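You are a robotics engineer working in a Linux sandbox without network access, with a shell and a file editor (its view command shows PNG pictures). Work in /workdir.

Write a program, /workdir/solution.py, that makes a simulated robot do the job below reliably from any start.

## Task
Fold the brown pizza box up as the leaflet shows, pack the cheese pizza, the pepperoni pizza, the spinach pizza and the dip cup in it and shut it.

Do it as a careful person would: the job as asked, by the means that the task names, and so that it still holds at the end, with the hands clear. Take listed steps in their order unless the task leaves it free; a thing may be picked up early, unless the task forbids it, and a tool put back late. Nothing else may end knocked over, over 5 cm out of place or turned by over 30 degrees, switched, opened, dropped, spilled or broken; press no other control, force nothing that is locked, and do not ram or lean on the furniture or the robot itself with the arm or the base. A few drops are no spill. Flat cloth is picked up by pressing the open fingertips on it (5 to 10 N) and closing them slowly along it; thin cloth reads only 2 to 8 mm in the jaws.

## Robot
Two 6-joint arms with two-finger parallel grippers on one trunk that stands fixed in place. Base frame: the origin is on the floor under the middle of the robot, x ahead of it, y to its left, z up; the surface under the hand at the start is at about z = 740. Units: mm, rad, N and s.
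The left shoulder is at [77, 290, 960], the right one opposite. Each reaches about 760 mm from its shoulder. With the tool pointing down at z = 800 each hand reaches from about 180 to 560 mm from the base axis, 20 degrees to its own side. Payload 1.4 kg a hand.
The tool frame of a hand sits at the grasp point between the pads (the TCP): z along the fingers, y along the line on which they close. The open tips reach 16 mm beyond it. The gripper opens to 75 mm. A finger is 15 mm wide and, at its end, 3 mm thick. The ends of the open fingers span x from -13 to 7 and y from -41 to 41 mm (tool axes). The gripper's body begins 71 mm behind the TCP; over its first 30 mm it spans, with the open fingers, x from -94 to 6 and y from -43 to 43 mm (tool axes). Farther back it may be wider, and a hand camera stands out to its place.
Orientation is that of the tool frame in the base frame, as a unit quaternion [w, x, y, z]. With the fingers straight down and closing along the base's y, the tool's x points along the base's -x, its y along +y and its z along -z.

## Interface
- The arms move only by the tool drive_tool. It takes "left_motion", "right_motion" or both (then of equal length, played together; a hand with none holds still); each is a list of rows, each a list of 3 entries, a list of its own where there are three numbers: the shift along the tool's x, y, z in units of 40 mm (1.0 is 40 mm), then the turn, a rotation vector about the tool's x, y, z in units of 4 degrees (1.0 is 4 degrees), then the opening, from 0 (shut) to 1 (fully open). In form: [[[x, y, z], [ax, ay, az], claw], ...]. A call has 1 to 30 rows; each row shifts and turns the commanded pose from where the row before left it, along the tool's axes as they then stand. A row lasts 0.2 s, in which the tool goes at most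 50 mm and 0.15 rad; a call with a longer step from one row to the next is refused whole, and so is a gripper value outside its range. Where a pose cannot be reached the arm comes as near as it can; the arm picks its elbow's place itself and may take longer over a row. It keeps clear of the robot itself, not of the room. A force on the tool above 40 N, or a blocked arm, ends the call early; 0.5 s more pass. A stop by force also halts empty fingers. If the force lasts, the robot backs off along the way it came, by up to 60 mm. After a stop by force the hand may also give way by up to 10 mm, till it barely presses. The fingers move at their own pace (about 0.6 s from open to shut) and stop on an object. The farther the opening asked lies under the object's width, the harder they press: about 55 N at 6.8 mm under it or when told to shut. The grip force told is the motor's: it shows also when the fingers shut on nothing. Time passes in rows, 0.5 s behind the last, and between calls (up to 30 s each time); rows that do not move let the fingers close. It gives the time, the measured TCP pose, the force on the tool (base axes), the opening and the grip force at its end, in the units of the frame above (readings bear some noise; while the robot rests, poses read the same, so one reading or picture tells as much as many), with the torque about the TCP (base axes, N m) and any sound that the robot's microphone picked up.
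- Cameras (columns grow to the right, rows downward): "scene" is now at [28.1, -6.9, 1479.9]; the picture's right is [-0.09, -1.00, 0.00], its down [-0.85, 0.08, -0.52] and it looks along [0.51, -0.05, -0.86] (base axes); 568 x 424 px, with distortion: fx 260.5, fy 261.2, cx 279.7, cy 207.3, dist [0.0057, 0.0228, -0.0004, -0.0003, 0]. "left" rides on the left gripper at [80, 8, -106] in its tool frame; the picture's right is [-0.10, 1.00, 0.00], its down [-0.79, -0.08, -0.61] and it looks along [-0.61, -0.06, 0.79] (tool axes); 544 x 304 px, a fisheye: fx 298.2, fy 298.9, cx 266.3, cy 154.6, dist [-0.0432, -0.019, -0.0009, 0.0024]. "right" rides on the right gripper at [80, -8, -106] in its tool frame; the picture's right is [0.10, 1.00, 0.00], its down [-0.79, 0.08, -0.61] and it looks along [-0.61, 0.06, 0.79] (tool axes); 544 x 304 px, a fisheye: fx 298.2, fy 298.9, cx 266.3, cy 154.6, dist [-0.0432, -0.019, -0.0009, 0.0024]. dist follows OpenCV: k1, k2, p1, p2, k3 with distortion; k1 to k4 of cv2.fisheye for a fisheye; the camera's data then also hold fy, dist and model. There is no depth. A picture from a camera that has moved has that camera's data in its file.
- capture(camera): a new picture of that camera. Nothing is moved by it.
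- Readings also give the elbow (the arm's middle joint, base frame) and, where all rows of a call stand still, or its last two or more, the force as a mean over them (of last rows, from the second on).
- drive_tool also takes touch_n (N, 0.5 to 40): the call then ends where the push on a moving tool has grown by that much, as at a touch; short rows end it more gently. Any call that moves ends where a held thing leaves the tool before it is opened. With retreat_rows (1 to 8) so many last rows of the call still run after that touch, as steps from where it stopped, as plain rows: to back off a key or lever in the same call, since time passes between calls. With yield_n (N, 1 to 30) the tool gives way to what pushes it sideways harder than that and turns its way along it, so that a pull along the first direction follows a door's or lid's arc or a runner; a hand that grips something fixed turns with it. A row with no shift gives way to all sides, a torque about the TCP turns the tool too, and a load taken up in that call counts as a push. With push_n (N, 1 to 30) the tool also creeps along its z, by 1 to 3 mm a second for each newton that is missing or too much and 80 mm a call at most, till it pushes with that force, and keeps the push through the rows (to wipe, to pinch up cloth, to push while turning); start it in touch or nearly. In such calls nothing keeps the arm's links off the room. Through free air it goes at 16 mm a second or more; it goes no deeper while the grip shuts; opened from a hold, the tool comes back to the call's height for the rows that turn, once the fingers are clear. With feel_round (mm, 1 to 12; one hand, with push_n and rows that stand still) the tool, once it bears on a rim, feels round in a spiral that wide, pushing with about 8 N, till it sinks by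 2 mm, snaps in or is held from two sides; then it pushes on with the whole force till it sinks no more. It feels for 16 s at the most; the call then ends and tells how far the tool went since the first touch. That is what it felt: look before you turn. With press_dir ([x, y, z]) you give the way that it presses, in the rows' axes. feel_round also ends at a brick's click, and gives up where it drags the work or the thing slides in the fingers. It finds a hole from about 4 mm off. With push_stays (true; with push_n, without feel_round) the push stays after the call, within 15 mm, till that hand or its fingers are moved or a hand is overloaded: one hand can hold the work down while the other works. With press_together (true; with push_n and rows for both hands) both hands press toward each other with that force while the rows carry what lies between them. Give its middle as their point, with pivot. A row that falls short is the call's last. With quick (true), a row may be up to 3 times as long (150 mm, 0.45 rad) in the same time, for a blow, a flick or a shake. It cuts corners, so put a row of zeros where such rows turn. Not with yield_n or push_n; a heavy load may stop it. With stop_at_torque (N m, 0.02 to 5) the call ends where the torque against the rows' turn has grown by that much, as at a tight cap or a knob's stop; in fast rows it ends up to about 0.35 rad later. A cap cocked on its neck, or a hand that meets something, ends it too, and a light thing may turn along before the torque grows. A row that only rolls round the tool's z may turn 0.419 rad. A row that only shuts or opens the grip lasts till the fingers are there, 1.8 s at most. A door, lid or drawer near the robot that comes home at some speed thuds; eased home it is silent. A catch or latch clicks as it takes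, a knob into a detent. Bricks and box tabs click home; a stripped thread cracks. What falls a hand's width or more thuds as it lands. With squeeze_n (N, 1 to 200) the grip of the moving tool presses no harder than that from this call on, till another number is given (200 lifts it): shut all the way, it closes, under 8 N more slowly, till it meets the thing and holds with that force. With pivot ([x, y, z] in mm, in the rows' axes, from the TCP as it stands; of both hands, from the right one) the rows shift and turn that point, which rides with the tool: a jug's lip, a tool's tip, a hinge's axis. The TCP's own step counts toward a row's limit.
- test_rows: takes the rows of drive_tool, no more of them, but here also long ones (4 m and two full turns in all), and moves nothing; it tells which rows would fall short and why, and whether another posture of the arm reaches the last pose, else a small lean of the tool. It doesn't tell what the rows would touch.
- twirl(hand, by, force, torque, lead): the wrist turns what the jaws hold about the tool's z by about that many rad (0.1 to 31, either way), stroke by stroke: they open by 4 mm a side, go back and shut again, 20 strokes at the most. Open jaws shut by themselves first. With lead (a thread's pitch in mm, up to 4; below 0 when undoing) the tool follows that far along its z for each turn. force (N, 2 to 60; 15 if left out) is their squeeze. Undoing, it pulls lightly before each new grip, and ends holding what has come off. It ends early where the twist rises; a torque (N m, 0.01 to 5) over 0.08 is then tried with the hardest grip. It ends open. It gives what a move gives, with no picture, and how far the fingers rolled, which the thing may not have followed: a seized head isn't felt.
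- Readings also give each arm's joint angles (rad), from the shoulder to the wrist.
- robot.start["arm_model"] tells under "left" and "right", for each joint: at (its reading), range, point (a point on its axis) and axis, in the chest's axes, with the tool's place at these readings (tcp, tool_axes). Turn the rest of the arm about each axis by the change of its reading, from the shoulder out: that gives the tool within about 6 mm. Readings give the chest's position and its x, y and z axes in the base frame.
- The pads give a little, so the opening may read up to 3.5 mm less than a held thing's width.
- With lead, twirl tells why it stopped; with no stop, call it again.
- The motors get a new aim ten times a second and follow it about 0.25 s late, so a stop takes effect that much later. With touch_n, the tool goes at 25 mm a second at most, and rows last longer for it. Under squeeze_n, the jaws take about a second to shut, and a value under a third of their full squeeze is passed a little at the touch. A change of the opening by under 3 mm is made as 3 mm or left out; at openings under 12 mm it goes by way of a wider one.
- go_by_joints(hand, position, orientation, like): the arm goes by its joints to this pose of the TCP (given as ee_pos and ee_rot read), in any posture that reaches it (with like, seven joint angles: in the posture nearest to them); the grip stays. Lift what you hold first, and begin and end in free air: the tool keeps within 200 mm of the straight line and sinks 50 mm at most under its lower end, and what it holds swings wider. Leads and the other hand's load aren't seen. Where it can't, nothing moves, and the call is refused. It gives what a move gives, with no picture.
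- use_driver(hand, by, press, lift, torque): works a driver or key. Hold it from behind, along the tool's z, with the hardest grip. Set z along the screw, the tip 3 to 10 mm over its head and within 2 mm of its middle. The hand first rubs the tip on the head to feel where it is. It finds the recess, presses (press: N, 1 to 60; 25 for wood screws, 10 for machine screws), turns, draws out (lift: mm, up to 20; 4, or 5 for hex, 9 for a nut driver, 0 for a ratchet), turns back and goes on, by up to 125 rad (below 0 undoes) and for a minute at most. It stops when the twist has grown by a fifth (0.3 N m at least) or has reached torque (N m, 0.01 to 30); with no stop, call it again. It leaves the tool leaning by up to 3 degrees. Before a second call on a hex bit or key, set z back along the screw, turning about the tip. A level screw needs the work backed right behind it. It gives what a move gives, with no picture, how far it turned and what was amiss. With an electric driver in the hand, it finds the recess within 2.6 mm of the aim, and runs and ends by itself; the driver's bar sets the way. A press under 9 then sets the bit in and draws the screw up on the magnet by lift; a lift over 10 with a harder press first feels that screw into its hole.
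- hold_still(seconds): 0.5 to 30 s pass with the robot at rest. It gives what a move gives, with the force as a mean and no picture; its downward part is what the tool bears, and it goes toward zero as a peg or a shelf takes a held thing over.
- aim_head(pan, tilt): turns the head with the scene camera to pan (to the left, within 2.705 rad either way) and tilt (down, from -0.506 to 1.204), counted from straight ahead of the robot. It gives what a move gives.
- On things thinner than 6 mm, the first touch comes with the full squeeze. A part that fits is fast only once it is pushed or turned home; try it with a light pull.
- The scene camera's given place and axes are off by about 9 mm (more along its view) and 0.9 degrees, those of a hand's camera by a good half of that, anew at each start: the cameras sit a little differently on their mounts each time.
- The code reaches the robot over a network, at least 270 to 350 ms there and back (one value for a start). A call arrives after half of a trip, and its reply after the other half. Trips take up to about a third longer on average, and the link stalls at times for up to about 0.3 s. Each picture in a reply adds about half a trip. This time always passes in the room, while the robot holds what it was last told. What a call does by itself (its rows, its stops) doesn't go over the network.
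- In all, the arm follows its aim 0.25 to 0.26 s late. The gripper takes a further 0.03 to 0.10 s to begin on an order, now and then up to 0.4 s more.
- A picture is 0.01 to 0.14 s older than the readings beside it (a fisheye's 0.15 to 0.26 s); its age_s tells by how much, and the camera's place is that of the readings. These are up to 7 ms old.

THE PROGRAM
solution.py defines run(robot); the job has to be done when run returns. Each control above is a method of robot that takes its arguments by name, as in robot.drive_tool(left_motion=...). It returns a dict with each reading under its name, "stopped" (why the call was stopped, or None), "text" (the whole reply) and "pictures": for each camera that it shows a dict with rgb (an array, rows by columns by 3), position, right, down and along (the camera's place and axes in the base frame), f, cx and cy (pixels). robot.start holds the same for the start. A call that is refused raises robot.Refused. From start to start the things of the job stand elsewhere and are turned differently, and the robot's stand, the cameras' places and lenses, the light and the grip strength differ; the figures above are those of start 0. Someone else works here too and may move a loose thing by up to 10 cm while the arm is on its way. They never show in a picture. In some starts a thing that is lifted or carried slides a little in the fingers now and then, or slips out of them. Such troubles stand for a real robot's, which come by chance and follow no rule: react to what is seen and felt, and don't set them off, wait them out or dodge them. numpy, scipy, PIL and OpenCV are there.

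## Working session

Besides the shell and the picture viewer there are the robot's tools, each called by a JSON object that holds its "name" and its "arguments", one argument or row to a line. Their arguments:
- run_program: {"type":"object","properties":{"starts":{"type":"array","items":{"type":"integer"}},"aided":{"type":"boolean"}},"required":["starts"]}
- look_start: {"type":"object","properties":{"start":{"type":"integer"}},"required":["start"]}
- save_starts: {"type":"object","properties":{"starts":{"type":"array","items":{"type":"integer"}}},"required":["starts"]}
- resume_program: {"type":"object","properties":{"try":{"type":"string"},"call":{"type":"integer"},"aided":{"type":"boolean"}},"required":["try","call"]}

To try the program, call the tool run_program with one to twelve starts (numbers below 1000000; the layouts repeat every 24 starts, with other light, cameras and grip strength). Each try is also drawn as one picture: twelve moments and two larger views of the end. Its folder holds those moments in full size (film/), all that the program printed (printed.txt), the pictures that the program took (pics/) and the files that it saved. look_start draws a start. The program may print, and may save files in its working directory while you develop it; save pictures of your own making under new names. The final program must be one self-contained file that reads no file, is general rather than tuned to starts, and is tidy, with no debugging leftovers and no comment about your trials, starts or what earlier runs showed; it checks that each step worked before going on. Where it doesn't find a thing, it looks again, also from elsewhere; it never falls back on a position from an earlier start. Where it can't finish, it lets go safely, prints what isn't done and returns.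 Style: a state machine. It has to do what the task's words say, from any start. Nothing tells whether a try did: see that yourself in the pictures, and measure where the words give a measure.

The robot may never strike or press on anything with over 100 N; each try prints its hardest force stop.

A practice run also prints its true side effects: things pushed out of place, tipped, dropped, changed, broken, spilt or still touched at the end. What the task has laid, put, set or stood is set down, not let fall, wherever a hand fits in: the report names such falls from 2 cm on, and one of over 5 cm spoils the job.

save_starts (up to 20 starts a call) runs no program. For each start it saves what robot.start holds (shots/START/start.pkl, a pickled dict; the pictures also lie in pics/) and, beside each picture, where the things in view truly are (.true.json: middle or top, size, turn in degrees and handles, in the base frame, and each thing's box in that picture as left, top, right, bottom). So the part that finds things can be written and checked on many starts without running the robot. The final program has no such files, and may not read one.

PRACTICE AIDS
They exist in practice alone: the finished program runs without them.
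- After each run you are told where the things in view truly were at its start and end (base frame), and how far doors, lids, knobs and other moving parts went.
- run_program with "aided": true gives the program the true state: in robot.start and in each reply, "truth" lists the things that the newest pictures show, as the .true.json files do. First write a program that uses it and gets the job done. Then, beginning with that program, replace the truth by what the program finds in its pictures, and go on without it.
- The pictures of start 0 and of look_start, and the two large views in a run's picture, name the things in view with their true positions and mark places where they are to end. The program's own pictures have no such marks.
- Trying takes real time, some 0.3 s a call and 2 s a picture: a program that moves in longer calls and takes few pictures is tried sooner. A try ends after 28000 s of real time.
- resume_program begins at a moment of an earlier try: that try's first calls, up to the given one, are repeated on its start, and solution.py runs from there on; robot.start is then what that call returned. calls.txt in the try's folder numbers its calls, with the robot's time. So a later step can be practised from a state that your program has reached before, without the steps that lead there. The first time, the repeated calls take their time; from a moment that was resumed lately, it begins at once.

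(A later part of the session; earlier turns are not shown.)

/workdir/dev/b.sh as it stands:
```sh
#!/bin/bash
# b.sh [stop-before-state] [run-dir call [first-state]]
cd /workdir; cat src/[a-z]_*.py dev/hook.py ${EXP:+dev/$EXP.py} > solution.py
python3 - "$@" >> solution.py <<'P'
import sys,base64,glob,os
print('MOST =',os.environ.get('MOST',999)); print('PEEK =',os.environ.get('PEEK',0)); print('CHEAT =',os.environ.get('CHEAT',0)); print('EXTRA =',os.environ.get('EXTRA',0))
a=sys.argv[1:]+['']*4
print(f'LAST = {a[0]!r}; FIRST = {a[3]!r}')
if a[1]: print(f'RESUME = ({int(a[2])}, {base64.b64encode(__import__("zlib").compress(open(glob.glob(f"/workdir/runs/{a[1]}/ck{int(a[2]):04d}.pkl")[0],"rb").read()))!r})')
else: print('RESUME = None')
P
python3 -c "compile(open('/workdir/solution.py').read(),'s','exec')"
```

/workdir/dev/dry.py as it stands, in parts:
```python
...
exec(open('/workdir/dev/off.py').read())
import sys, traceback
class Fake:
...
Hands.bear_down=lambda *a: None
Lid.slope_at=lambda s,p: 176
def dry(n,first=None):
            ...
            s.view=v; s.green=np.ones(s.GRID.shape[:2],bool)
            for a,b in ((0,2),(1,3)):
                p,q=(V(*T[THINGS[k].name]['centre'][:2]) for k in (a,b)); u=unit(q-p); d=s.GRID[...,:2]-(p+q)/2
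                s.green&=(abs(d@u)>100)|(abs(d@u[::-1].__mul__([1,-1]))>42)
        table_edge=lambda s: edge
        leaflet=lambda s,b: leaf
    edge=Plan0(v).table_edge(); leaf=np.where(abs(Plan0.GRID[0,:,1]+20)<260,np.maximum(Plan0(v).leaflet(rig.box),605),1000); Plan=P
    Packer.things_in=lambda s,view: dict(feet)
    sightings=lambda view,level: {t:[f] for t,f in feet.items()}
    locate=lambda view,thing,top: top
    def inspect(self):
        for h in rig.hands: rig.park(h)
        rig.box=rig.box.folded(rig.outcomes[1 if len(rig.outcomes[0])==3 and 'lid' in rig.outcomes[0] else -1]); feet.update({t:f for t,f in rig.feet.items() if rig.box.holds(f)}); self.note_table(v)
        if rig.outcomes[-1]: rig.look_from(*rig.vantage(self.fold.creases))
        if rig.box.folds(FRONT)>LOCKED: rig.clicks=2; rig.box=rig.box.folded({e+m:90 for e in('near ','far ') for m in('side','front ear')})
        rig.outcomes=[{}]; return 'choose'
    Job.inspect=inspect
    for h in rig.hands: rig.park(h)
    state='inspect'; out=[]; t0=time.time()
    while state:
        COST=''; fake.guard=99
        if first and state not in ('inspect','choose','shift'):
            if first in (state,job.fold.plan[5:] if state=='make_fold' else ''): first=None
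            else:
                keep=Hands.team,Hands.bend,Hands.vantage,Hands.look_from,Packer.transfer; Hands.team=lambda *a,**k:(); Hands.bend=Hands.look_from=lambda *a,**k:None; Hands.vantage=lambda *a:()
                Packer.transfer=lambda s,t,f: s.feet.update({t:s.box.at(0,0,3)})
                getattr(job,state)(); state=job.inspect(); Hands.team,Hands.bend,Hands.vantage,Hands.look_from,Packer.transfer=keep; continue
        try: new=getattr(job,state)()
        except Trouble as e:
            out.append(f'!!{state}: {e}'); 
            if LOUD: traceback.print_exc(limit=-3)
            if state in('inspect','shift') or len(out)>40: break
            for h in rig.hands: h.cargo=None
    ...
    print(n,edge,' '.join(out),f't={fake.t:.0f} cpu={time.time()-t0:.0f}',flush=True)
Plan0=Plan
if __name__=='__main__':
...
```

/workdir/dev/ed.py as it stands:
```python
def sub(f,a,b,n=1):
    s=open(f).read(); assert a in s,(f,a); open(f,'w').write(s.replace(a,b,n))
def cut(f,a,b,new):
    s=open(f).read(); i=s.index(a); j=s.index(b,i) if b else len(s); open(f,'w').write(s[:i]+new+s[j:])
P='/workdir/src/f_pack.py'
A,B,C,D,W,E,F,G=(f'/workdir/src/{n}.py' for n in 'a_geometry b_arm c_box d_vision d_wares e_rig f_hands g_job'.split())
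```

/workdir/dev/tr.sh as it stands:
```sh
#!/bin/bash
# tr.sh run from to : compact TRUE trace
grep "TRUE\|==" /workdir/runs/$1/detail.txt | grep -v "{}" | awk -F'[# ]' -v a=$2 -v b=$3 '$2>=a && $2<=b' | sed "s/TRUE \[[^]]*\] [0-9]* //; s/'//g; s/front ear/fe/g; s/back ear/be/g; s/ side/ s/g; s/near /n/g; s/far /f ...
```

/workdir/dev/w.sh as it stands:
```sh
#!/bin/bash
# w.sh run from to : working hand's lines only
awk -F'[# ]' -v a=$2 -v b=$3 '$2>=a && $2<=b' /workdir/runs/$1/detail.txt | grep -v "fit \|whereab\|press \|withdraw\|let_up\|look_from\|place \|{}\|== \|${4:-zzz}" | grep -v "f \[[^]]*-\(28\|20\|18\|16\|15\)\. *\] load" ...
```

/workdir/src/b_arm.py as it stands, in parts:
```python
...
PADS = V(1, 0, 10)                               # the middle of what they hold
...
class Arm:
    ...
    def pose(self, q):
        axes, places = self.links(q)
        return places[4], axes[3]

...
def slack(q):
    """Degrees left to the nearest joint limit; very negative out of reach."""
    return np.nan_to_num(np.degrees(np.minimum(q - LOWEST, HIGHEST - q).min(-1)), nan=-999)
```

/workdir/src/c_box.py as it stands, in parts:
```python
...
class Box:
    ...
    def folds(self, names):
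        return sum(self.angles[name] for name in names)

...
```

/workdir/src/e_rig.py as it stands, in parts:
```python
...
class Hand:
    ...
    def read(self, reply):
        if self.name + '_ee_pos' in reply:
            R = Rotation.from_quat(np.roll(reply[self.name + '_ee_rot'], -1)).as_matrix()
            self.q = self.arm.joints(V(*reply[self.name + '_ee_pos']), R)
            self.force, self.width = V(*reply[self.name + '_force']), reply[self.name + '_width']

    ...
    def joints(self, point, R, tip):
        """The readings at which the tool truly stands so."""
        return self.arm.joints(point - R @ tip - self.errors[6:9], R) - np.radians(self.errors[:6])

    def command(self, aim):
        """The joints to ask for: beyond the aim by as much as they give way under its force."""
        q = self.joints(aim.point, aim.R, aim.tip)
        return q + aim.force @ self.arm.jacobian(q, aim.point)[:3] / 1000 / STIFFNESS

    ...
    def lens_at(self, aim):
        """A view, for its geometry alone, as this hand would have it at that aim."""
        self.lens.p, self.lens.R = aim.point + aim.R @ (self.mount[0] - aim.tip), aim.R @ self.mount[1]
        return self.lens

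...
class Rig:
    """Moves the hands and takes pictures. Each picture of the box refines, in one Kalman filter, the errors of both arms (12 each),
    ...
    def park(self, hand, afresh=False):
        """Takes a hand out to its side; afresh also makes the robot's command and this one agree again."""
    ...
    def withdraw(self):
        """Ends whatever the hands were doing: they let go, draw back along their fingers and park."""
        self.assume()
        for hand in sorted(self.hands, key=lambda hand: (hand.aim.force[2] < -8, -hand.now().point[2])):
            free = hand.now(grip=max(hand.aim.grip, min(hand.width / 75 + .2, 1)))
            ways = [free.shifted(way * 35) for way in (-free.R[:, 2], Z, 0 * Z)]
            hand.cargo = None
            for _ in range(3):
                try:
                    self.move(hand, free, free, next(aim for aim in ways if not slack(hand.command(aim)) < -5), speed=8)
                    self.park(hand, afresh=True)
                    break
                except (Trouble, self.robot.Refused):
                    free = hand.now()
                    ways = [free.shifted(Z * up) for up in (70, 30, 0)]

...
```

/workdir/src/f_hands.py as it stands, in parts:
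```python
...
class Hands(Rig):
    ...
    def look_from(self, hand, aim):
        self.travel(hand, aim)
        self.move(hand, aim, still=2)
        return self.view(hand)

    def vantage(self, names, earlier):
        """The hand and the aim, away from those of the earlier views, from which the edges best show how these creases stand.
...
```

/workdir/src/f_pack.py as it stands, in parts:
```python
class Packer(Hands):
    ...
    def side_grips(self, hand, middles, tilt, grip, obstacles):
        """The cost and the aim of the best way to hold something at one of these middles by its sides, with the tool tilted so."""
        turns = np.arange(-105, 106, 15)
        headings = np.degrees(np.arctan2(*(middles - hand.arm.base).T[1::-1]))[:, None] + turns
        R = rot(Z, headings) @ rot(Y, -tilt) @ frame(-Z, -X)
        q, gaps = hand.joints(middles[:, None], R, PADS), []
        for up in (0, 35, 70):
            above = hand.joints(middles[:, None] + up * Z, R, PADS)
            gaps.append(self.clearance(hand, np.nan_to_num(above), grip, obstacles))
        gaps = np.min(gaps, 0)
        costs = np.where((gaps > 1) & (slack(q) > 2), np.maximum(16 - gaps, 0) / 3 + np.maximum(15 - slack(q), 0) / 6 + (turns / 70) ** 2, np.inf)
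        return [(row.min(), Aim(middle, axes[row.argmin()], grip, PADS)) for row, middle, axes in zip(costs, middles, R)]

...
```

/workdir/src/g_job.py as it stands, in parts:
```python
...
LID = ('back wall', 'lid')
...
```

```bash
cd /workdir; ls runs/003_start4 runs/003_start4/pics runs/004_start12/pics | head -50; python3 - <<'E'
import glob,json,numpy as np
from PIL import Image
best=[]
for f in glob.glob('/workdir/runs/00*/pics/*.png')+glob.glob('/workdir/pics/*.png'):
    a=np.array(Image.open(f).convert('RGB')).astype(int)
    if a.shape[0]==304: best.append((((a.min(2)>150)&(np.ptp(a,axis=2)<50)).mean(),f))
print(sorted(best)[-4:])
E
```

```text
runs/003_start4:
calls.txt
film
film.png
pics
printed.txt
solution.py

runs/003_start4/pics:
000_left.json
000_left.png
000_right.json
000_right.png
000_scene.json
000_scene.png
002_scene.json
002_scene.png
004_right.json
004_right.png
007_right.json
007_right.png
009_right.json
009_right.png
011_right.json
011_right.png
015_left.json
015_left.png
018_left.json
018_left.png
019_right.json
019_right.png
020_scene.json
020_scene.png

runs/004_start12/pics:
000_left.json
000_left.png
000_right.json
000_right.png
000_scene.json
000_scene.png
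005_left.json
005_left.png
008_left.json
008_left.png
010_left.json
010_left.png
013_left.json
013_left.png
016_scene.json
[(np.float64(0.13001281927244582), '/workdir/runs/004_start12/pics/000_left.png'), (np.float64(0.13001281927244582), '/workdir/runs/005_start12/pics/000_left.png'), (np.float64(0.3282761706656347), '/workdir/runs/003_start4/pics/007_right.png'), (np.float64(0.37230311532507737), '/workdir/runs/003_start4/pics/004_right.png')]
```

```bash
cd /workdir; python3 -c "
from PIL import Image
Image.open('runs/003_start4/pics/004_right.png').rotate(180).resize((1088,608),Image.LANCZOS).save('/tmp/m.png')"
```

```text
(no output)
```

View /tmp/m.png

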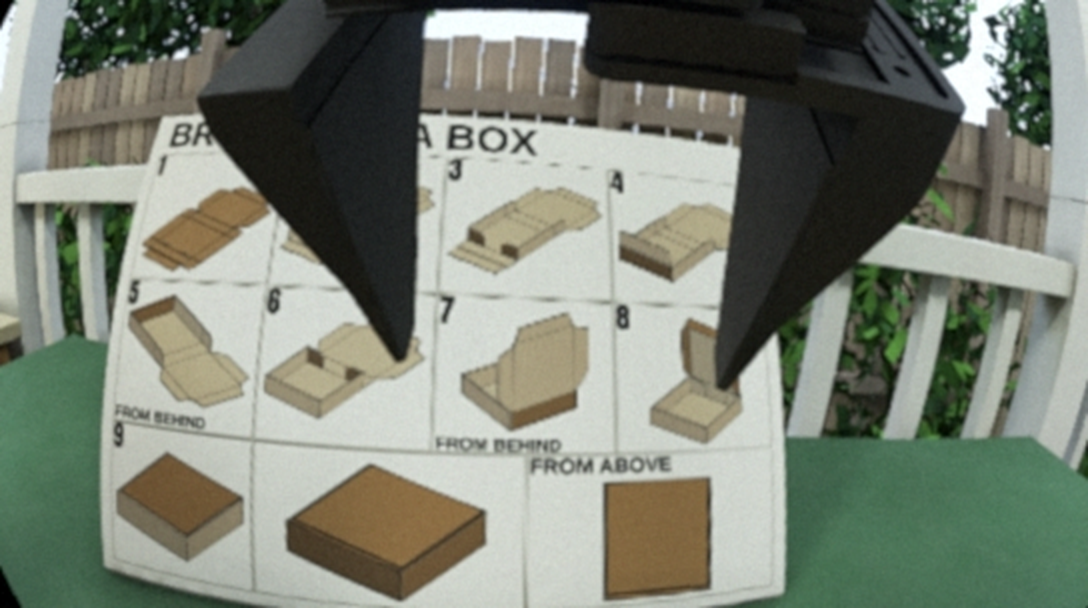

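```bash
cd /workdir; python3 - <<'E'
exec(open('/workdir/dev/ed.py').read())
Y='/workdir/dev/dry.py'
sub(Y,"Lid.slope_at=lambda s,p: 176","Lid.felt_by=lambda s,h: (0,176)")
sub(Y,"lambda view,level: {","lambda view,level,k=0: {")
sub(Y,"if rig.outcomes[-1]: rig.look_from(*rig.vantage(self.fold.creases))","""vs=[]
        for _ in range(2*bool(rig.outcomes[-1])*(not os.environ.get('NOLOOK'))):
            h,a=rig.vantage(self.fold.creases,vs)
            rig.look_from(h,a); rig.park(h); vs.append(copy.copy(h.lens_at(a)))""")
sub(Y,"import sys, traceback","""import sys, traceback, copy
cv2.setNumThreads(1)
if os.environ.get('UP'): exec(open('/workdir/src/g_job.py').read().replace("        elif loose:","        elif loose and box.folds(LID) > 35:"))""")
sub(Y,"Hands.vantage=lambda *a:()","Hands.vantage=lambda *a:(rig.hands[0],rig.hands[0].aim)")
E
export OMP_NUM_THREADS=1 OPENBLAS_NUM_THREADS=1
(NOLOOK=1 FIRST=pack nohup python3 dev/dry.py $(seq 0 23) > /tmp/dry_flat.txt 2>&1 &) ; (UP=1 NOLOOK=1 FIRST=lid nohup python3 dev/dry.py $(seq 0 23) > /tmp/dry_up.txt 2>&1 &); sleep 100; cat /tmp/dry_flat.txt /tmp/dry_up.txt; PEEK=1 dev/b.sh
```

```text
The box is folded, packed and shut.
0 278.0 shift[385. -84.] pack(0.0,0) pack(0.6,0) pack(2.1,0) pack(2.2,0) lid5.4 shut t=351 cpu=14
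The box is folded, packed and shut.
1 278.0 shift[385. -24.] pack(0.0,0) pack(0.4,0) pack(2.2,0) pack(2.2,0) lid4.5 shut t=355 cpu=13
The box is folded, packed and shut.
2 238.0 shift[395. -84.] pack(5.4,36) pack(4.1,22) pack(1.1,12) pack(0.0,0) lid5.5 shut t=342 cpu=13
The box is folded, packed and shut.
3 270.0 shift[380.   6.] shift[395. -78.] pack(0.0,0) pack(0.6,0) pack(2.8,12) pack(2.2,0) lid5.4 shut t=392 cpu=13
The box is folded, packed and shut.
4 282.0 shift[385. -84.] pack(0.0,0) pack(4.1,30) pack(2.9,12) pack(0.0,0) lid5.4 shut t=342 cpu=13
The box is folded, packed and shut.
5 330.0 shift[385. -84.] shift[432. -84.] pack(4.4,30) pack(0.0,0) pack(5.9,36) pack(2.7,12) lid5.9 shut t=392 cpu=15
Traceback (most recent call last):
  File "/workdir/dev/dry.py", line 77, in dry
    try: new=getattr(job,state)()
             ~~~~~~~~~~~~~~~~~~^^
  File "<string>", line 322, in pack
  File "<string>", line 108, in transfer
  File "<string>", line 63, in approach
  File "<string>", line 308, in look_from
  File "<string>", line 212, in move
  File "<string>", line 207, in follow
  File "<string>", line 175, in play
Trouble: a pose is out of reach

During handling of the above exception, another exception occurred:

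Traceback (most recent call last):
  File "/workdir/dev/dry.py", line 91, in <module>
    for n in sys.argv[1:]: dry(int(n),os.environ.get('FIRST'))
                           ~~~^^^^^^^^^^^^^^^^^^^^^^^^^^^^^^^^
  File "/workdir/dev/dry.py", line 83, in dry
    rig.withdraw(); new='inspect'; out.append('')
    ~~~~~~~~~~~~^^
  File "<string>", line 326, in withdraw
StopIteration
```

```bash
cd /workdir; cat /tmp/dry_up.txt | grep -v "^The box"; ps aux | grep dry.py | head -3; cat src/b_arm.py | sed -n 1,108p
```

```text
agent    13022  0.0  0.0   4320  2648 ?        S    10:28   0:00 grep dry.py


# ---------------------------------------------------------------- the arms' geometry

WRIST = V(-44, 0, -166)                          # where the last two joint axes meet, in tool axes
TIPS = V(2, 0, 16)                               # the end of the shut fingers
PADS = V(1, 0, 10)                               # the middle of what they hold
STIFFNESS = V(290, 400, 260, 20, 18, 8)          # of the joints, N m / rad
LOWEST = np.radians([-150, -88, 22, -88, -88, -118])
HIGHEST = np.radians([150, 118, 175, 88, 88, 118])


class Arm:
    """Closed-form kinematics of one arm. Joints: swing, shoulder, elbow, wrist pitch, wrist tilt, roll (rad); all take arrays."""
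    UPPER, FORE, DROP, BEND = 264., 252.2, 74., np.radians(13.77)

    def __init__(self, side):
        self.side = side
        self.base = V(60, 300 * side, 960)

    def links(self, q):
        """Axes of the upper arm, forearm, wrist link and tool, and the places of shoulder, elbow, wrist pitch, wrist and TCP."""
        q = np.moveaxis(np.asarray(q, float), -1, 0)
        swing = spin(Z, q[0])
        upper, fore, drop = (swing @ spin(Y, a) for a in (q[1], q[1] + q[2] - self.BEND, q[1] + q[2] + q[3]))
        tool = drop @ spin(X, q[4]) @ spin(Z, q[5])
        shoulder = self.base + 20 * swing[..., 0]
        elbow = shoulder + self.UPPER * upper[..., 2]
        pitch = elbow + self.FORE * fore[..., 2]
        wrist = pitch + self.DROP * drop[..., 2]
        return (upper, fore, drop, tool), (shoulder, elbow, pitch, wrist, wrist - tool @ WRIST)

    def pose(self, q):
        axes, places = self.links(q)
        return places[4], axes[3]

    def joints(self, p, R):
        """Joint angles for a pose of the TCP; NaN where it is too far."""
        w = p + R @ WRIST - self.base
        swing = np.arctan2(w[..., 1], w[..., 0])
        M = spin(Z, -swing) @ R
        pitch = np.arctan2(M[..., 0, 2], M[..., 2, 2]) % (2 * np.pi)
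        out, up = np.hypot(w[..., 0], w[..., 1]) - 20 - self.DROP * np.sin(pitch), w[..., 2] - self.DROP * np.cos(pitch)
        c = (out ** 2 + up ** 2 - self.UPPER ** 2 - self.FORE ** 2) / (2 * self.UPPER * self.FORE)
        bend = np.arccos(np.where(abs(c) <= 1, c, np.nan))
        shoulder = np.arctan2(out, up) - np.arctan2(self.FORE * np.sin(bend), self.UPPER + self.FORE * np.cos(bend))
        elbow = bend + self.BEND
        return np.stack([swing, shoulder, elbow, pitch - shoulder - elbow, -np.arcsin(np.clip(M[..., 1, 2], -1, 1)),
                         np.arctan2(M[..., 1, 0], M[..., 1, 1])], -1)

    def jacobian(self, q, point):
        """How a point of the tool moves (mm) and how the tool turns (rad) for each rad of each joint."""
        (upper, _, drop, tool), (shoulder, elbow, pitch, wrist, _) = self.links(q)
        axes = np.array([Z, upper[:, 1], upper[:, 1], upper[:, 1], drop[:, 0], tool[:, 2]])
        return np.r_[np.cross(axes, point - np.array([self.base, shoulder, elbow, pitch, wrist, wrist])).T, axes.T]

    def balls(self, q, grip, table):
        """Centres and radii of the balls in a table like GUARD."""
        (_, fore, drop, tool), (_, _, pitch, wrist, tcp) = self.links(q)
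        link = np.tile(table[:, 0].astype(int), 2)
        half = table[:, 1:4] + np.multiply.outer(grip, table[:, 5])[..., None] * Y
        axes, origins = np.stack([tool, drop, fore], -3), np.stack([tcp, wrist, pitch], -2)
        return origins[..., link, :] + apply(axes[..., link, :, :], np.concatenate([half, half * [1, -1, 1]], -2)), np.tile(table[:, 4], 2)


# Pairs of balls, left and right of a link (0 tool, 1 wrist link, 2 forearm): link, x, y, z, radius, more y with open fingers.
# GUARD is what the robot keeps clear of itself, HULL what must not touch the room; HULL leaves out the fingers' ENDS.
GUARD = V([0, -16, 3, 5, 6, 37], [0, -9, 21, -21, 4, 37], [0, 1, 28, -61, 4, 37], [0, -87, 22, -58, 11, 36], [0, -94, 19, -83, 6, 5],
          [0, -20, 41, -96, 4, 0], [0, -46, 0, -156, 31, 2], [0, 89, 0, -131, 8, 0], [0, 86, 7, -108, 5, 0], [0, 28, 10, -117, 2, 0],
          [1, -74, 7, 7, 25, 0], [1, -12, 5, -34, 35, 0], [1, 16, 18, -4, 12, 0], [1, -71, 4, -21, 28, 0],
          [2, 1, 6, 4, 43, 0], [2, 21, 17, -4, 26, 0], [2, 12, 6, -46, 23, 0], [2, -18, 0, -41, 40, 0], [2, -28, 0, -104, 34, 0],
          [2, -33, 7, -150, 33, 0], [2, -47, 36, -210, 53, 0], [2, -3, 30, -252, 49, 0])
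HULL = V([0, -20, 4, -12, 3, 37], [0, -27, 5, -22, 5, 37], [0, -36, 6, -32, 5, 37], [0, -45, 8, -42, 5, 37], [0, -56, 9, -49, 6, 37],
         [0, -67, 10, -55, 6, 35], [0, -78, 11, -61, 6, 32], [0, -88, 12, -66, 7, 28], [0, 0, 4, -12, 6, 37], [0, -1, 7, -24, 6, 37],
         [0, 0, 12, -37, 6, 37], [0, 0, 18, -50, 7, 37], [0, -2, 26, -65, 8, 20], [0, -16, 9, -30, 6, 37], [0, -22, 15, -48, 7, 37],
         [0, -40, 18, -60, 7, 37], [0, -85, 35, -82, 10, 0], [0, -64, 35, -82, 10, 0], [0, -44, 35, -82, 10, 0], [0, -23, 35, -82, 10, 0],
         [0, -3, 35, -82, 10, 0], [0, -85, 12, -82, 10, 0], [0, -3, 12, -82, 10, 0], [0, -44, 10, -120, 28, 0], [0, 80, 12, -108, 24, 0],
         [0, 40, 10, -108, 14, 0], *GUARD[10:19])
ENDS = V([0, 0, 2, 11, 6, 37], [0, -10, 2, 4, 6, 37])


def joined(*parts):
    """Several sets of balls as one."""
    return np.concatenate([centres for centres, _ in parts], -2), np.concatenate([np.broadcast_to(radii, centres.shape[-2]) for centres, radii in parts])


def gap(a, b):
    """The least gap between the balls a (with any leading axes) and all of the balls b."""
    distances = cdist(a[0].reshape(-1, 3), b[0].reshape(-1, 3)) - np.broadcast_to(b[1], b[0].shape[:-1]).ravel()
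    return (distances.min(1, initial=999).reshape(a[0].shape[:-1]) - a[1]).min(-1)


def body_gap(balls):
    """The least gap to the plate that carries the arms and to their mounts."""
    (x, y, z), radii = np.moveaxis(balls[0], -1, 0), balls[1]
    plate = np.hypot(np.maximum(x - 164, 0), np.maximum(abs(z - 831) - 37, 0))
    mounts = np.hypot(np.maximum(np.hypot(x - 60, abs(y) - 300) - 69, 0), np.maximum(abs(z - 930) - 60, 0))
    return (np.minimum(plate, mounts) - radii).min(-1)


def plumb(way, tool_way=X, tip=TIPS):
    """Tool axes that put this point of the tool straight below the wrist, with that axis of the tool toward that way."""
    return frame(-Z, way) @ frame(tip - WRIST, tool_way).T


def slack(q):
    """Degrees left to the nearest joint limit; very negative out of reach."""
    return np.nan_to_num(np.degrees(np.minimum(q - LOWEST, HIGHEST - q).min(-1)), nan=-999)
```

```bash
cd /workdir; python3 - <<'E'
exec(open('/workdir/dev/ed.py').read())
sub(P,"""        for up in (0, 35, 70):
            above = hand.joints(middles[:, None] + up * Z, R, PADS)
""","""        for shift in (0, 35 * Z, 70 * Z, 14 * Z - 70 * R[..., 2]):
            above = hand.joints(middles[:, None] + shift, R, PADS)
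""")
sub(E,"next(aim for aim in ways if not slack(hand.command(aim)) < -5), speed=8)","next((aim for aim in ways if slack(hand.command(aim)) > -5), free), speed=8)")
E
export OMP_NUM_THREADS=1 OPENBLAS_NUM_THREADS=1; cat /tmp/dry_up.txt; UP=1 NOLOOK=1 FIRST=lid timeout 100 python3 dev/dry.py 0 2>&1 | tail
```

```text
(no output)
```

```bash
cd /workdir; export OMP_NUM_THREADS=1 OPENBLAS_NUM_THREADS=1; LOUD=1 UP=1 NOLOOK=1 FIRST=lid timeout -s INT 40 python3 -u dev/dry.py 0 2>&1 | tail -22 | cut -c1-200
```

```text
     place [385. -84. 740.] 10 754 278.0 612.0 {'chee': [430.0, 383.0, 752.0], 'pepp': [512.0, -386.0, 752.0], 'spin': [528.0, 368.0, 752.0], 'dip ': [416.0, -415.0, 752.0]}
     place [385. -84. 740.] 10 10 278.0 612.0 {'chee': [430.0, 383.0, 752.0], 'pepp': [512.0, -386.0, 752.0], 'spin': [528.0, 368.0, 752.0], 'dip ': [416.0, -415.0, 752.0]}
     place [385. -84. 740.] 10 10 278.0 612.0 {'chee': [430.0, 383.0, 752.0], 'pepp': [512.0, -386.0, 752.0], 'spin': [528.0, 368.0, 752.0], 'dip ': [416.0, -415.0, 752.0]}
     place [390. -84. 740.] 5 10 278.0 612.0 {'chee': [430.0, 383.0, 752.0], 'pepp': [512.0, -386.0, 752.0], 'spin': [528.0, 368.0, 752.0], 'dip ': [416.0, -415.0, 752.0]}
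     place [390. -84. 740.] 5 10 278.0 612.0 {'chee': [430.0, 383.0, 752.0], 'pepp': [512.0, -386.0, 752.0], 'spin': [528.0, 368.0, 752.0], 'dip ': [416.0, -415.0, 752.0]}
     place [390. -84. 740.] 5 10 278.0 612.0 {'chee': [430.0, 383.0, 752.0], 'pepp': [512.0, -386.0, 752.0], 'spin': [528.0, 368.0, 752.0], 'dip ': [416.0, -415.0, 752.0]}
     place [390. -84. 740.] 5 10 278.0 612.0 {'chee': [430.0, 383.0, 752.0], 'pepp': [512.0, -386.0, 752.0], 'spin': [528.0, 368.0, 752.0], 'dip ': [416.0, -415.0, 752.0]}
     place [390. -84. 740.] 5 10 278.0 612.0 {'chee': [430.0, 383.0, 752.0], 'pepp': [512.0, -386.0, 752.0], 'spin': [528.0, 368.0, 752.0], 'dip ': [416.0, -415.0, 752.0]}
     place [390. -84. 740.] 5 10 278.0 612.0 {'chee': [430.0, 383.0, 752.0], 'pepp': [512.0, -386.0, 752.0], 'spin': [528.0, 368.0, 752.0], 'dip ': [416.0, -415.0, 752.0]}
     place [390. -84. 740.] 5 10 278.0 612.0 {'chee': [430.0, 383.0, 752.0], 'pepp': [512.0, -386.0, 752.0], 'spin': [528.0, 368.0, 752.0], 'dip ': [416.0, -415.0, 752.0]}
     place [390. -84. 740.] 5 10 278.0 612.0 {'chee': [430.0, 383.0, 752.0], 'pepp': [512.0, -386.0, 752.0], 'spin': [528.0, 368.0, 752.0], 'dip ': [416.0, -415.0, 752.0]}
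     place [390. -84. 740.] 5 10 278.0 612.0 {'chee': [430.0, 383.0, 752.0], 'pepp': [512.0, -386.0, 752.0], 'spin': [528.0, 368.0, 752.0], 'dip ': [416.0, -415.0, 752.0]}
     place [395. -84. 740.] 0 10 278.0 612.0 {'chee': [430.0, 383.0, 752.0], 'pepp': [512.0, -386.0, 752.0], 'spin': [528.0, 368.0, 752.0], 'dip ': [416.0, -415.0, 752.0]}
     team 5.1 left [  0.  353.9  46.8] [0.24, -0.49, -0.84] holder [  0. -12.   3.] [-0.0, 0.7, -0.72]
     place [395. -84. 740.] 0 10 278.0 612.0 {'chee': [430.0, 383.0, 752.0], 'pepp': [512.0, -386.0, 752.0], 'spin': [528.0, 368.0, 752.0], 'dip ': [416.0, -415.0, 752.0]}
     transfer cheese pizza 0.0 left 0 [-41.  41.  14.] [-1.  -0.2  0. ] [-0.8  0.6  0. ]
     seen cheese pizza [430. 383. 752.] moved 0.0 None
     width 54
     width 54
```

```bash
cd /workdir; python3 - <<'E'
exec(open('/workdir/dev/ed.py').read())
cut(B,"    distances = cdist(a[0]","\n\n\ndef body_gap","""    points, centres, radii = a[0].reshape(-1, 3), b[0].reshape(-1, 3), np.broadcast_to(b[1], b[0].shape[:-1]).ravel()
    least = [(cdist(part, centres) - radii).min(1, initial=999) for part in np.array_split(points, len(points) // 500 + 1)]
    return (np.concatenate(least).reshape(a[0].shape[:-1]) - a[1]).min(-1)""")
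sub('/workdir/dev/dry.py',"    for h in rig.hands: rig.park(h)\n    state=","""    def low(s,hand,way):
        w=LOWERED(s,hand,way); out.append(f'h{hand.arm.pose(w)[0][:,2].max()-760:.0f}'); return w
    Rig.lowered=low
    for h in rig.hands: rig.park(h)\n    state=""")
sub('/workdir/dev/dry.py',"Plan0=Plan","Plan0=Plan; LOWERED=Rig.lowered")
E
export OMP_NUM_THREADS=1 OPENBLAS_NUM_THREADS=1
(NOLOOK=1 FIRST=pack setsid nohup python3 dev/dry.py $(seq 0 23) > /tmp/dry_flat.txt 2>&1 &) ; (UP=1 NOLOOK=1 FIRST=lid setsid nohup python3 dev/dry.py $(seq 0 23) > /tmp/dry_up.txt 2>&1 &); PEEK=1 dev/b.sh
```

```text
(no output)
```

{"name": "run_program", "arguments": {
  "starts": [0,2,20],
  "aided": true
}}

```text
start 0: the program ran to its end; ended at 2343 s after 826 calls; force stops 0; side effects: none; picture: runs/084_start0/film.png
truly, at the start (base frame, mm): brown pizza box middle [489.0, -39.0, 741.0], turned 17.0 degrees; cheese pizza middle [430.0, 383.0, 760.0], turned -99.0 degrees; brown pizza box inside top [489.0, -37.0, 743.0], turned 17.0 degrees; pepperoni pizza middle [512.0, -386.0, 760.0], turned 147.0 degrees; spinach pizza middle [528.0, 368.0, 760.0], turned -19.0 degrees; dip cup middle [416.0, -415.0, 762.0], turned 107.0 degrees; brown pizza box left lid wing middle [318.0, 160.0, 741.0], turned to 0.0 degrees (shut 90.0, open 0.0); brown pizza box left back ear middle [344.0, 43.0, 741.0], turned to 0.0 degrees (shut 90.0, open 0.0); brown pizza box lid middle [420.0, 187.0, 741.0], turned to 0.0 degrees (shut 90.0, open 0.0); brown pizza box back wall middle [454.0, 77.0, 741.0], turned to -0.0 degrees (shut 90.0, open 0.0); brown pizza box left side middle [378.0, -72.0, 741.0], turned to 0.0 degrees (shut 90.0, open 0.0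); brown pizza box left front ear middle [414.0, -189.0, 741.0], turned to -0.0 degrees (shut 90.0, open 0.0); brown pizza box lid flap middle [388.0, 294.0, 741.0], turned to 0.0 degrees (shut 90.0, open 0.0); brown pizza box right lid wing middle [521.0, 221.0, 741.0], turned to 0.0 degrees (shut 90.0, open 0.0); brown pizza box right back ear middle [565.0, 110.0, 741.0], turned to 0.0 degrees (shut 90.0, open 0.0); brown pizza box front wall middle [524.0, -154.0, 741.0], turned to -0.0 degrees (shut 90.0, open 0.0)
truly, at the end (base frame, mm): brown pizza box middle [400.0, -182.0, 741.0], turned 0.0 degrees; cheese pizza middle [437.0, -152.0, 751.0], turned -112.0 degrees; brown pizza box inside top [400.0, -180.0, 743.0], turned 0.0 degrees; pepperoni pizza middle [363.0, -214.0, 751.0], turned -164.0 degrees; spinach pizza middle [355.0, -157.0, 751.0], turned -57.0 degrees; dip cup middle [450.0, -213.0, 753.0], turned 85.0 degrees; serving board middle [464.0, -400.0, 746.0], turned 107.0 degrees; serving board middle [479.0, 376.0, 746.0], turned -99.0 degrees; brown pizza box wall top middle [400.0, -276.0, 790.0], turned to 88.7 degrees (shut 90.0, open 0.0); brown pizza box front wall middle [400.0, -279.0, 766.0], turned to 89.4 degrees (shut 90.0, open 0.0); brown pizza box inner wall middle [400.0, -272.0, 766.0], turned to 90.4 degrees (shut 90.0, open 0.0); brown pizza box left side middle [308.0, -182.0, 766.0], turned to 89.1 degrees (shut 90.0, open 0.0); brown pizza box lid flap middle [400.0, -128.0, 936.0], turned to 66.5 degrees (shut 90.0, open 0.0)
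truly, parts that move: brown pizza box left lid wing turns from 90 (shut) to 0 (open) degrees: 0 at the start, 0 to 172 on the way, 103.4 at the end; brown pizza box left back ear turns from 90 (shut) to 0 (open) degrees: 0 at the start, -50.2 to 172 on the way, 103.7 at the end; brown pizza box lid turns from 90 (shut) to 0 (open) degrees: 0 at the start, 0 to 127.1 on the way, 83 at the end; brown pizza box back wall turns from 90 (shut) to 0 (open) degrees: -0 at the start, -0 to 57.6 on the way, 27.8 at the end; brown pizza box left side turns from 90 (shut) to 0 (open) degrees: 0 at the start, 0 to 152.1 on the way, 89.1 at the end; brown pizza box left front ear turns from 90 (shut) to 0 (open) degrees: -0 at the start, -50.2 to 145.9 on the way, 89.6 at the end; brown pizza box lid flap turns from 90 (shut) to 0 (open) degrees: 0 at the start, 0 to 112.5 on the way, 66.5 at the end; brown pizza box right lid wing turns from 90 (shut) to 0 (open) degrees: 0 at the start, 0 to 172 on the way, 103.3 at the end
[6 calibrate] [47 shift] [68 side] got 93/94 -35/-38 -35/-38
[108 side] got 90/91 -24/-27 -28/-27
[141 ear] got 95/92 90/92
[170 ear] got 89/87 92/91
[199 front] got 53/52 48/48 18/15
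[236 tuck] #250 heard: click, click
got 90/89 77/89 93/90
[267 ear] got 79/79
[293 ear] got 89/89
[321 wing] make_fold: a move ended early: left hand out of reach, approached as far as the arm can: row 6 (row 6: joint 4 at its end (1 is at the shoulder); short by 4.0 mm and 0.0 rad)
inspect: a move ended early: left hand out of reach, approached as far as the arm can: row 1 (row 1: joint 4 at its end (1 is at the shoulder); short by 16.0 mm and 0.0 rad)
got 2/2
[359 wing] got 103/103
[401 wing] got 105/104
[438 flap] got 67/66
[475 pack] [493 pack] [510 pack] [528 pack] [544 lid] [544 make_room] [544 shift] [567 lid] [567 make_room] [567 shift] [589 lid] got 24/19 40/46
[622 shut] got 29/27 81/83 70/67
[672 shut] got 29/27 82/83 68/66
[721 shut] got 27/-99 84/83 67/66
[770 shut] got 27/-99 84/83 69/66
[820 give_up] Not finished: the box is not shut
[826 None]

start 2: the program ran to its end; ended at 583 s after 200 calls; force stops 0; side effects: none; picture: runs/084_start2/film.png
truly, at the start (base frame, mm): brown pizza box middle [403.0, -132.0, 741.0], turned 5.0 degrees; cheese pizza middle [681.0, 343.0, 760.0], turned 105.0 degrees; brown pizza box inside top [403.0, -131.0, 743.0], turned 5.0 degrees; pepperoni pizza middle [583.0, -446.0, 760.0], turned 89.0 degrees; spinach pizza middle [584.0, 317.0, 760.0], turned -175.0 degrees; dip cup middle [507.0, -380.0, 762.0], turned 49.0 degrees; brown pizza box left side middle [288.0, -142.0, 741.0], turned to 0.0 degrees (shut 90.0, open 0.0); brown pizza box front wall middle [414.0, -253.0, 741.0], turned to -0.0 degrees (shut 90.0, open 0.0); brown pizza box left front ear middle [299.0, -264.0, 741.0], turned to -0.0 degrees (shut 90.0, open 0.0); brown pizza box wall top middle [416.0,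 -280.0, 741.0], turned to -0.0 degrees (shut 90.0, open 0.0); brown pizza box inner wall middle [419.0, -307.0, 741.0], turned to 0.0 degrees (shut 90.0, open 0.0); brown pizza box back wall middle [393.0, -12.0, 741.0], turned to -0.0 degrees (shut 90.0, open 0.0); brown pizza box left back ear middle [278.0, -23.0, 741.0], turned to 0.0 degrees (shut 90.0, open 0.0); brown pizza box right side middle [519.0, -122.0, 741.0], turned to 0.0 degrees (shut 90.0, open 0.0); brown pizza box right front ear middle [529.0, -244.0, 741.0], turned to -0.0 degrees (shut 90.0, open 0.0); brown pizza box right back ear middle [508.0, -2.0, 741.0], turned to 0.0 degrees (shut 90.0, open 0.0)
truly, at the end (base frame, mm): brown pizza box middle [402.0, -77.0, 742.0], turned 0.0 degrees; cheese pizza middle [681.0, 343.0, 760.0], turned 105.0 degrees; brown pizza box inside top [402.0, -75.0, 743.0], turned 0.0 degrees; pepperoni pizza middle [583.0, -446.0, 760.0], turned 89.0 degrees; spinach pizza middle [584.0, 317.0, 760.0], turned -175.0 degrees; dip cup middle [507.0, -380.0, 762.0], turned 49.0 degrees; serving board middle [545.0, -413.0, 746.0], turned 49.0 degrees; brown pizza box lid flap middle [399.0, 270.0, 742.0], turned to 0.0 degrees (shut 90.0, open 0.0); brown pizza box inner wall middle [403.0, -252.0, 742.0], turned to -0.0 degrees (shut 90.0, open 0.0); brown pizza box wall top middle [403.0, -225.0, 741.0], turned to 0.0 degrees (shut 90.0, open 0.0); brown pizza box left front ear middle [296.0, -195.0, 767.0], turned to -35.9 degrees (shut 90.0, open 0.0); brown pizza box front wall middle [403.0, -198.0, 741.0], turned to -0.0 degrees (shut 90.0, open 0.0); brown pizza box left lid wing middle [294.0, 162.0, 742.0], turned to 0.0 degrees (shut 90.0, open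 0.0); serving board middle [632.0, 330.0, 746.0], turned 105.0 degrees
truly, parts that move: brown pizza box left side turns from 90 (shut) to 0 (open) degrees: 0 at the start, 0 to 156.4 on the way, 93.4 at the end; brown pizza box front wall turns from 90 (shut) to 0 (open) degrees: -0 at the start, -0 to -0 on the way, -0 at the end; brown pizza box left front ear turns from 90 (shut) to 0 (open) degrees: -0 at the start, -64.7 to -0 on the way, -35.9 at the end; brown pizza box wall top turns from 90 (shut) to 0 (open) degrees: -0 at the start, -0 to -0 on the way, 0 at the end; brown pizza box inner wall turns from 90 (shut) to 0 (open) degrees: 0 at the start, 0 to 0 on the way, -0 at the end; brown pizza box back wall turns from 90 (shut) to 0 (open) degrees: -0 at the start, -0 to -0 on the way, -0 at the end; brown pizza box left back ear turns from 90 (shut) to 0 (open) degrees: 0 at the start, -64.6 to 0 on the way, -35.9 at the end; brown pizza box right side turns from 90 (shut) to 0 (open) degrees: 0 at the start, 0 to 151.9 on the way, 90.6 at the end
[6 calibrate] [47 shift] [66 shift] [86 side] got 90/90 -23/-24 -25/-24
[125 side] got 93/93 -35/-36 -35/-36
[165 ear] got 92/91 91/91
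[194 ear] [194 make_room] [194 give_up] Not finished: the near front ear is not folded, nothing is packed and the box is not shut
[200 None]

start 20: the program ran to its end; ended at 1364 s after 472 calls; force stops 0; side effects: none; picture: runs/084_start20/film.png
truly, at the start (base frame, mm): brown pizza box middle [391.0, 47.0, 741.0], turned -150.0 degrees; cheese pizza middle [578.0, 297.0, 760.0], turned -74.0 degrees; brown pizza box inside top [392.0, 46.0, 743.0], turned -150.0 degrees; pepperoni pizza middle [604.0, -421.0, 760.0], turned 154.0 degrees; spinach pizza middle [674.0, 325.0, 760.0], turned 6.0 degrees; dip cup middle [513.0, -462.0, 762.0], turned 114.0 degrees; brown pizza box right lid wing middle [418.0, -213.0, 741.0], turned to 0.0 degrees (shut 90.0, open 0.0); brown pizza box right back ear middle [350.0, -114.0, 741.0], turned to 0.0 degrees (shut 90.0, open 0.0); brown pizza box lid middle [508.0, -158.0, 741.0], turned to 0.0 degrees (shut 90.0, open 0.0); brown pizza box back wall middle [451.0, -58.0, 741.0], turned to -0.0 degrees (shut 90.0, open 0.0); brown pizza box right side middle [291.0, -10.0, 741.0], turned to 0.0 degrees (shut 90.0, open 0.0); brown pizza box lid flap middle [563.0, -255.0, 741.0], turned to 0.0 degrees (shut 90.0, open 0.0); brown pizza box left lid wing middle [602.0, -109.0, 741.0], turned to 0.0 degrees (shut 90.0, open 0.0); brown pizza box left back ear middle [551.0, 0.0, 741.0], turned to 0.0 degrees (shut 90.0, open 0.0); brown pizza box inner wall middle [305.0, 200.0, 741.0], turned to 0.0 degrees (shut 90.0, open 0.0); brown pizza box left front ear middle [431.0, 211.0, 741.0], turned to -0.0 degrees (shut 90.0, open 0.0)
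truly, at the end (base frame, mm): brown pizza box middle [389.0, 162.0, 742.0], turned 180.0 degrees; cheese pizza middle [578.0, 297.0, 760.0], turned -74.0 degrees; brown pizza box inside top [389.0, 160.0, 743.0], turned 180.0 degrees; pepperoni pizza middle [604.0, -421.0, 760.0], turned 154.0 degrees; spinach pizza middle [674.0, 325.0, 760.0], turned 6.0 degrees; dip cup middle [513.0, -462.0, 762.0], turned 114.0 degrees; brown pizza box inner wall middle [390.0, 296.0, 789.0], turned to 16.0 degrees (shut 90.0, open 0.0); brown pizza box wall top middle [390.0, 303.0, 763.0], turned to 68.6 degrees (shut 90.0, open 0.0); serving board middle [558.0, -442.0, 746.0], turned 114.0 degrees; brown pizza box front wall middle [390.0, 281.0, 751.0], turned to 22.1 degrees (shut 90.0, open 0.0); brown pizza box right front ear middle [327.0, 256.0, 766.0], turned to 89.2 degrees (shut 90.0, open 0.0); brown pizza box left front ear middle [452.0, 256.0, 766.0], turned to 86.6 degrees (shut 90.0, open 0.0); brown pizza box lid flap middle [387.0, -186.0, 742.0], turned to 0.0 degrees (shut 90.0, open 0.0); brown pizza box right side middle [297.0, 162.0, 766.0], turned to 89.0 degrees (shut 90.0, open 0.0)
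truly, parts that move: brown pizza box right lid wing turns from 90 (shut) to 0 (open) degrees: 0 at the start, 0 to 0.1 on the way, 0.1 at the end; brown pizza box right back ear turns from 90 (shut) to 0 (open) degrees: 0 at the start, -54.9 to 0.1 on the way, -30.5 at the end; brown pizza box lid turns from 90 (shut) to 0 (open) degrees: 0 at the start, 0 to 1.1 on the way, 0 at the end; brown pizza box back wall turns from 90 (shut) to 0 (open) degrees: -0 at the start, -1.3 to -0 on the way, -0 at the end; brown pizza box right side turns from 90 (shut) to 0 (open) degrees: 0 at the start, 0 to 153.5 on the way, 89 at the end; brown pizza box lid flap turns from 90 (shut) to 0 (open) degrees: 0 at the start, 0 to 0 on the way, 0 at the end; brown pizza box left lid wing turns from 90 (shut) to 0 (open) degrees: 0 at the start, 0 to 0.1 on the way, 0.1 at the end; brown pizza box left back ear turns from 90 (shut) to 0 (open) degrees: 0 at the start, -71.9 to 0.1 on the way, -40.4 at the end
[6 calibrate] [47 shift] [67 shift] [87 side] make_fold: the finger has slipped off the card
got 0/0 2/0 -2/0
[122 shift] [141 side] got 93/95 -35/-40 -35/-40
[180 side] got 92/92 -30/-31 -30/-31
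[217 ear] got 95/93 91/92
[245 ear] [245 make_room] [245 shift] [266 ear] [266 make_room] [266 shift] [287 ear] got 92/89 93/92
[313 front] got 48/51 48/42 16/16
[351 tuck] got 33/37 66/66 25/16
[380 tuck] make_fold: the finger has slipped off the card
got 20/22 59/69 32/15
[409 tuck] make_fold: the finger has slipped off the card
got 21/22 59/69 31/16
[437 tuck] make_fold: the finger has slipped off the card
got 21/22 59/69 32/16
[466 give_up] Not finished: the front wall is not folded, nothing is packed and the box is not shut
[472 None]
```

```bash
cd /workdir; grep -v "^The box" /tmp/dry_flat.txt | sed 's/pack//g; s/ t=.*//; s/\. / /g; s/\.\]/]/g' | cut -c1-210; echo; grep -v "^The box" /tmp/dry_up.txt | sed 's/pack//g; s/ t=.*//; s/^\([0-9]*\) .*lid[0-9.]*/\1/' | cut -c1-150
```

```text
bash: line 393: setsid: command not found

bash: line 393: setsid: command not found
```

```bash
cd /workdir; W=900 dev/tr.sh 084_start20 80 125;  W=900 dev/tr.sh 084_start20 310 385; W=170 dev/w.sh 084_start20 351 372; grep team runs/084_start20/detail.txt | cut -c1-170 | tail -4
```

```text
== s t=200 
== shift t=300 

#313 {ns 92 nfe 89} 
== front t=911 #337 over {I 32 ffe 90 T 72 W 90} #351 {I 16 ffe 88 T 42 W 51} 
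== tuck t=1025 #366 over {I 20 ffe 92 nfe 92 T 114 W 18} #380 {I 16 ffe 87 nfe 89 T 66 W 37} 
== tuck t=1108 

#351 got 48/51 48/42 16/16
#351 {inner wall: 16, far front ear: 88, wall top: 42, front wall: 51}
#351 team 2.0 left [0 -127.6 79.6] [0.25, -0.0, -0.97] holder [-40 120 3] [-0.0, 0.49, -0.87]
#353 land r [-40 120 8] off [-2.5 4.2 0.4] f [0 0 0] load [0.4 -1.6 -3] w 60.1 
#354 land r [-40 120 2] off [-4.5 4.5 1.7] f [0 0 0] load [1 -2.4 -6.3] w 60.1 
#358 l [0 -127.6 79.6] off [1.5 2.1 4.9] f [0 0 0] load [2.2 0.3 -10.5] w 53.9 
#359 l [0 -58.1 60.4] off [0.3 9.9 5.9] f [0 4.3 -1.5] load [2.6 2.2 -10.8] w 53.9 
#360 l [0 -60.3 33.5] off [-0.9 -0.9 2.6] f [0 1 -8] load [1.7 0.5 -17] w 51.1 
#361 l [0 -74.3 19.4] off [-0.5 -11.4 6] f [0 4 -13] load [1.5 4.8 -25.5] w 32.5 
#362 l [1.9 -96 26.5] off [0 -29 10.6] f [0 5 -12] load [-0.4 11.9 -22.5] w 2.2 
#366 over {inner wall: 20, far front ear: 92, near front ear: 92, wall top: 114, front wall: 18}
#368 l [-7.4 -83.3 60.4] off [3.1 1 2.1] f [0 0 0] load [0.9 -1.4 -4.2] w 37.2 
#351 team 2.0 left [  -0.  -127.6   79.6] [0.25, -0.0, -0.97] holder [-40. 120.   3.] [-0.0, 0.49, -0.87]
#380 team 2.1 left [   0.  -127.5   69. ] [0.25, 0.06, -0.97] holder [  0. 160.   3.] [0.34, 0.34, -0.87]
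#409 team 2.1 left [  -0.  -141.1   60.8] [0.25, 0.06, -0.97] holder [-40. 120.   3.] [-0.0, 0.49, -0.87]
#437 team 1.9 left [   0.  -140.8   61.6] [0.25, 0.05, -0.97] holder [-40. 120.   3.] [-0.0, 0.49, -0.87]
```

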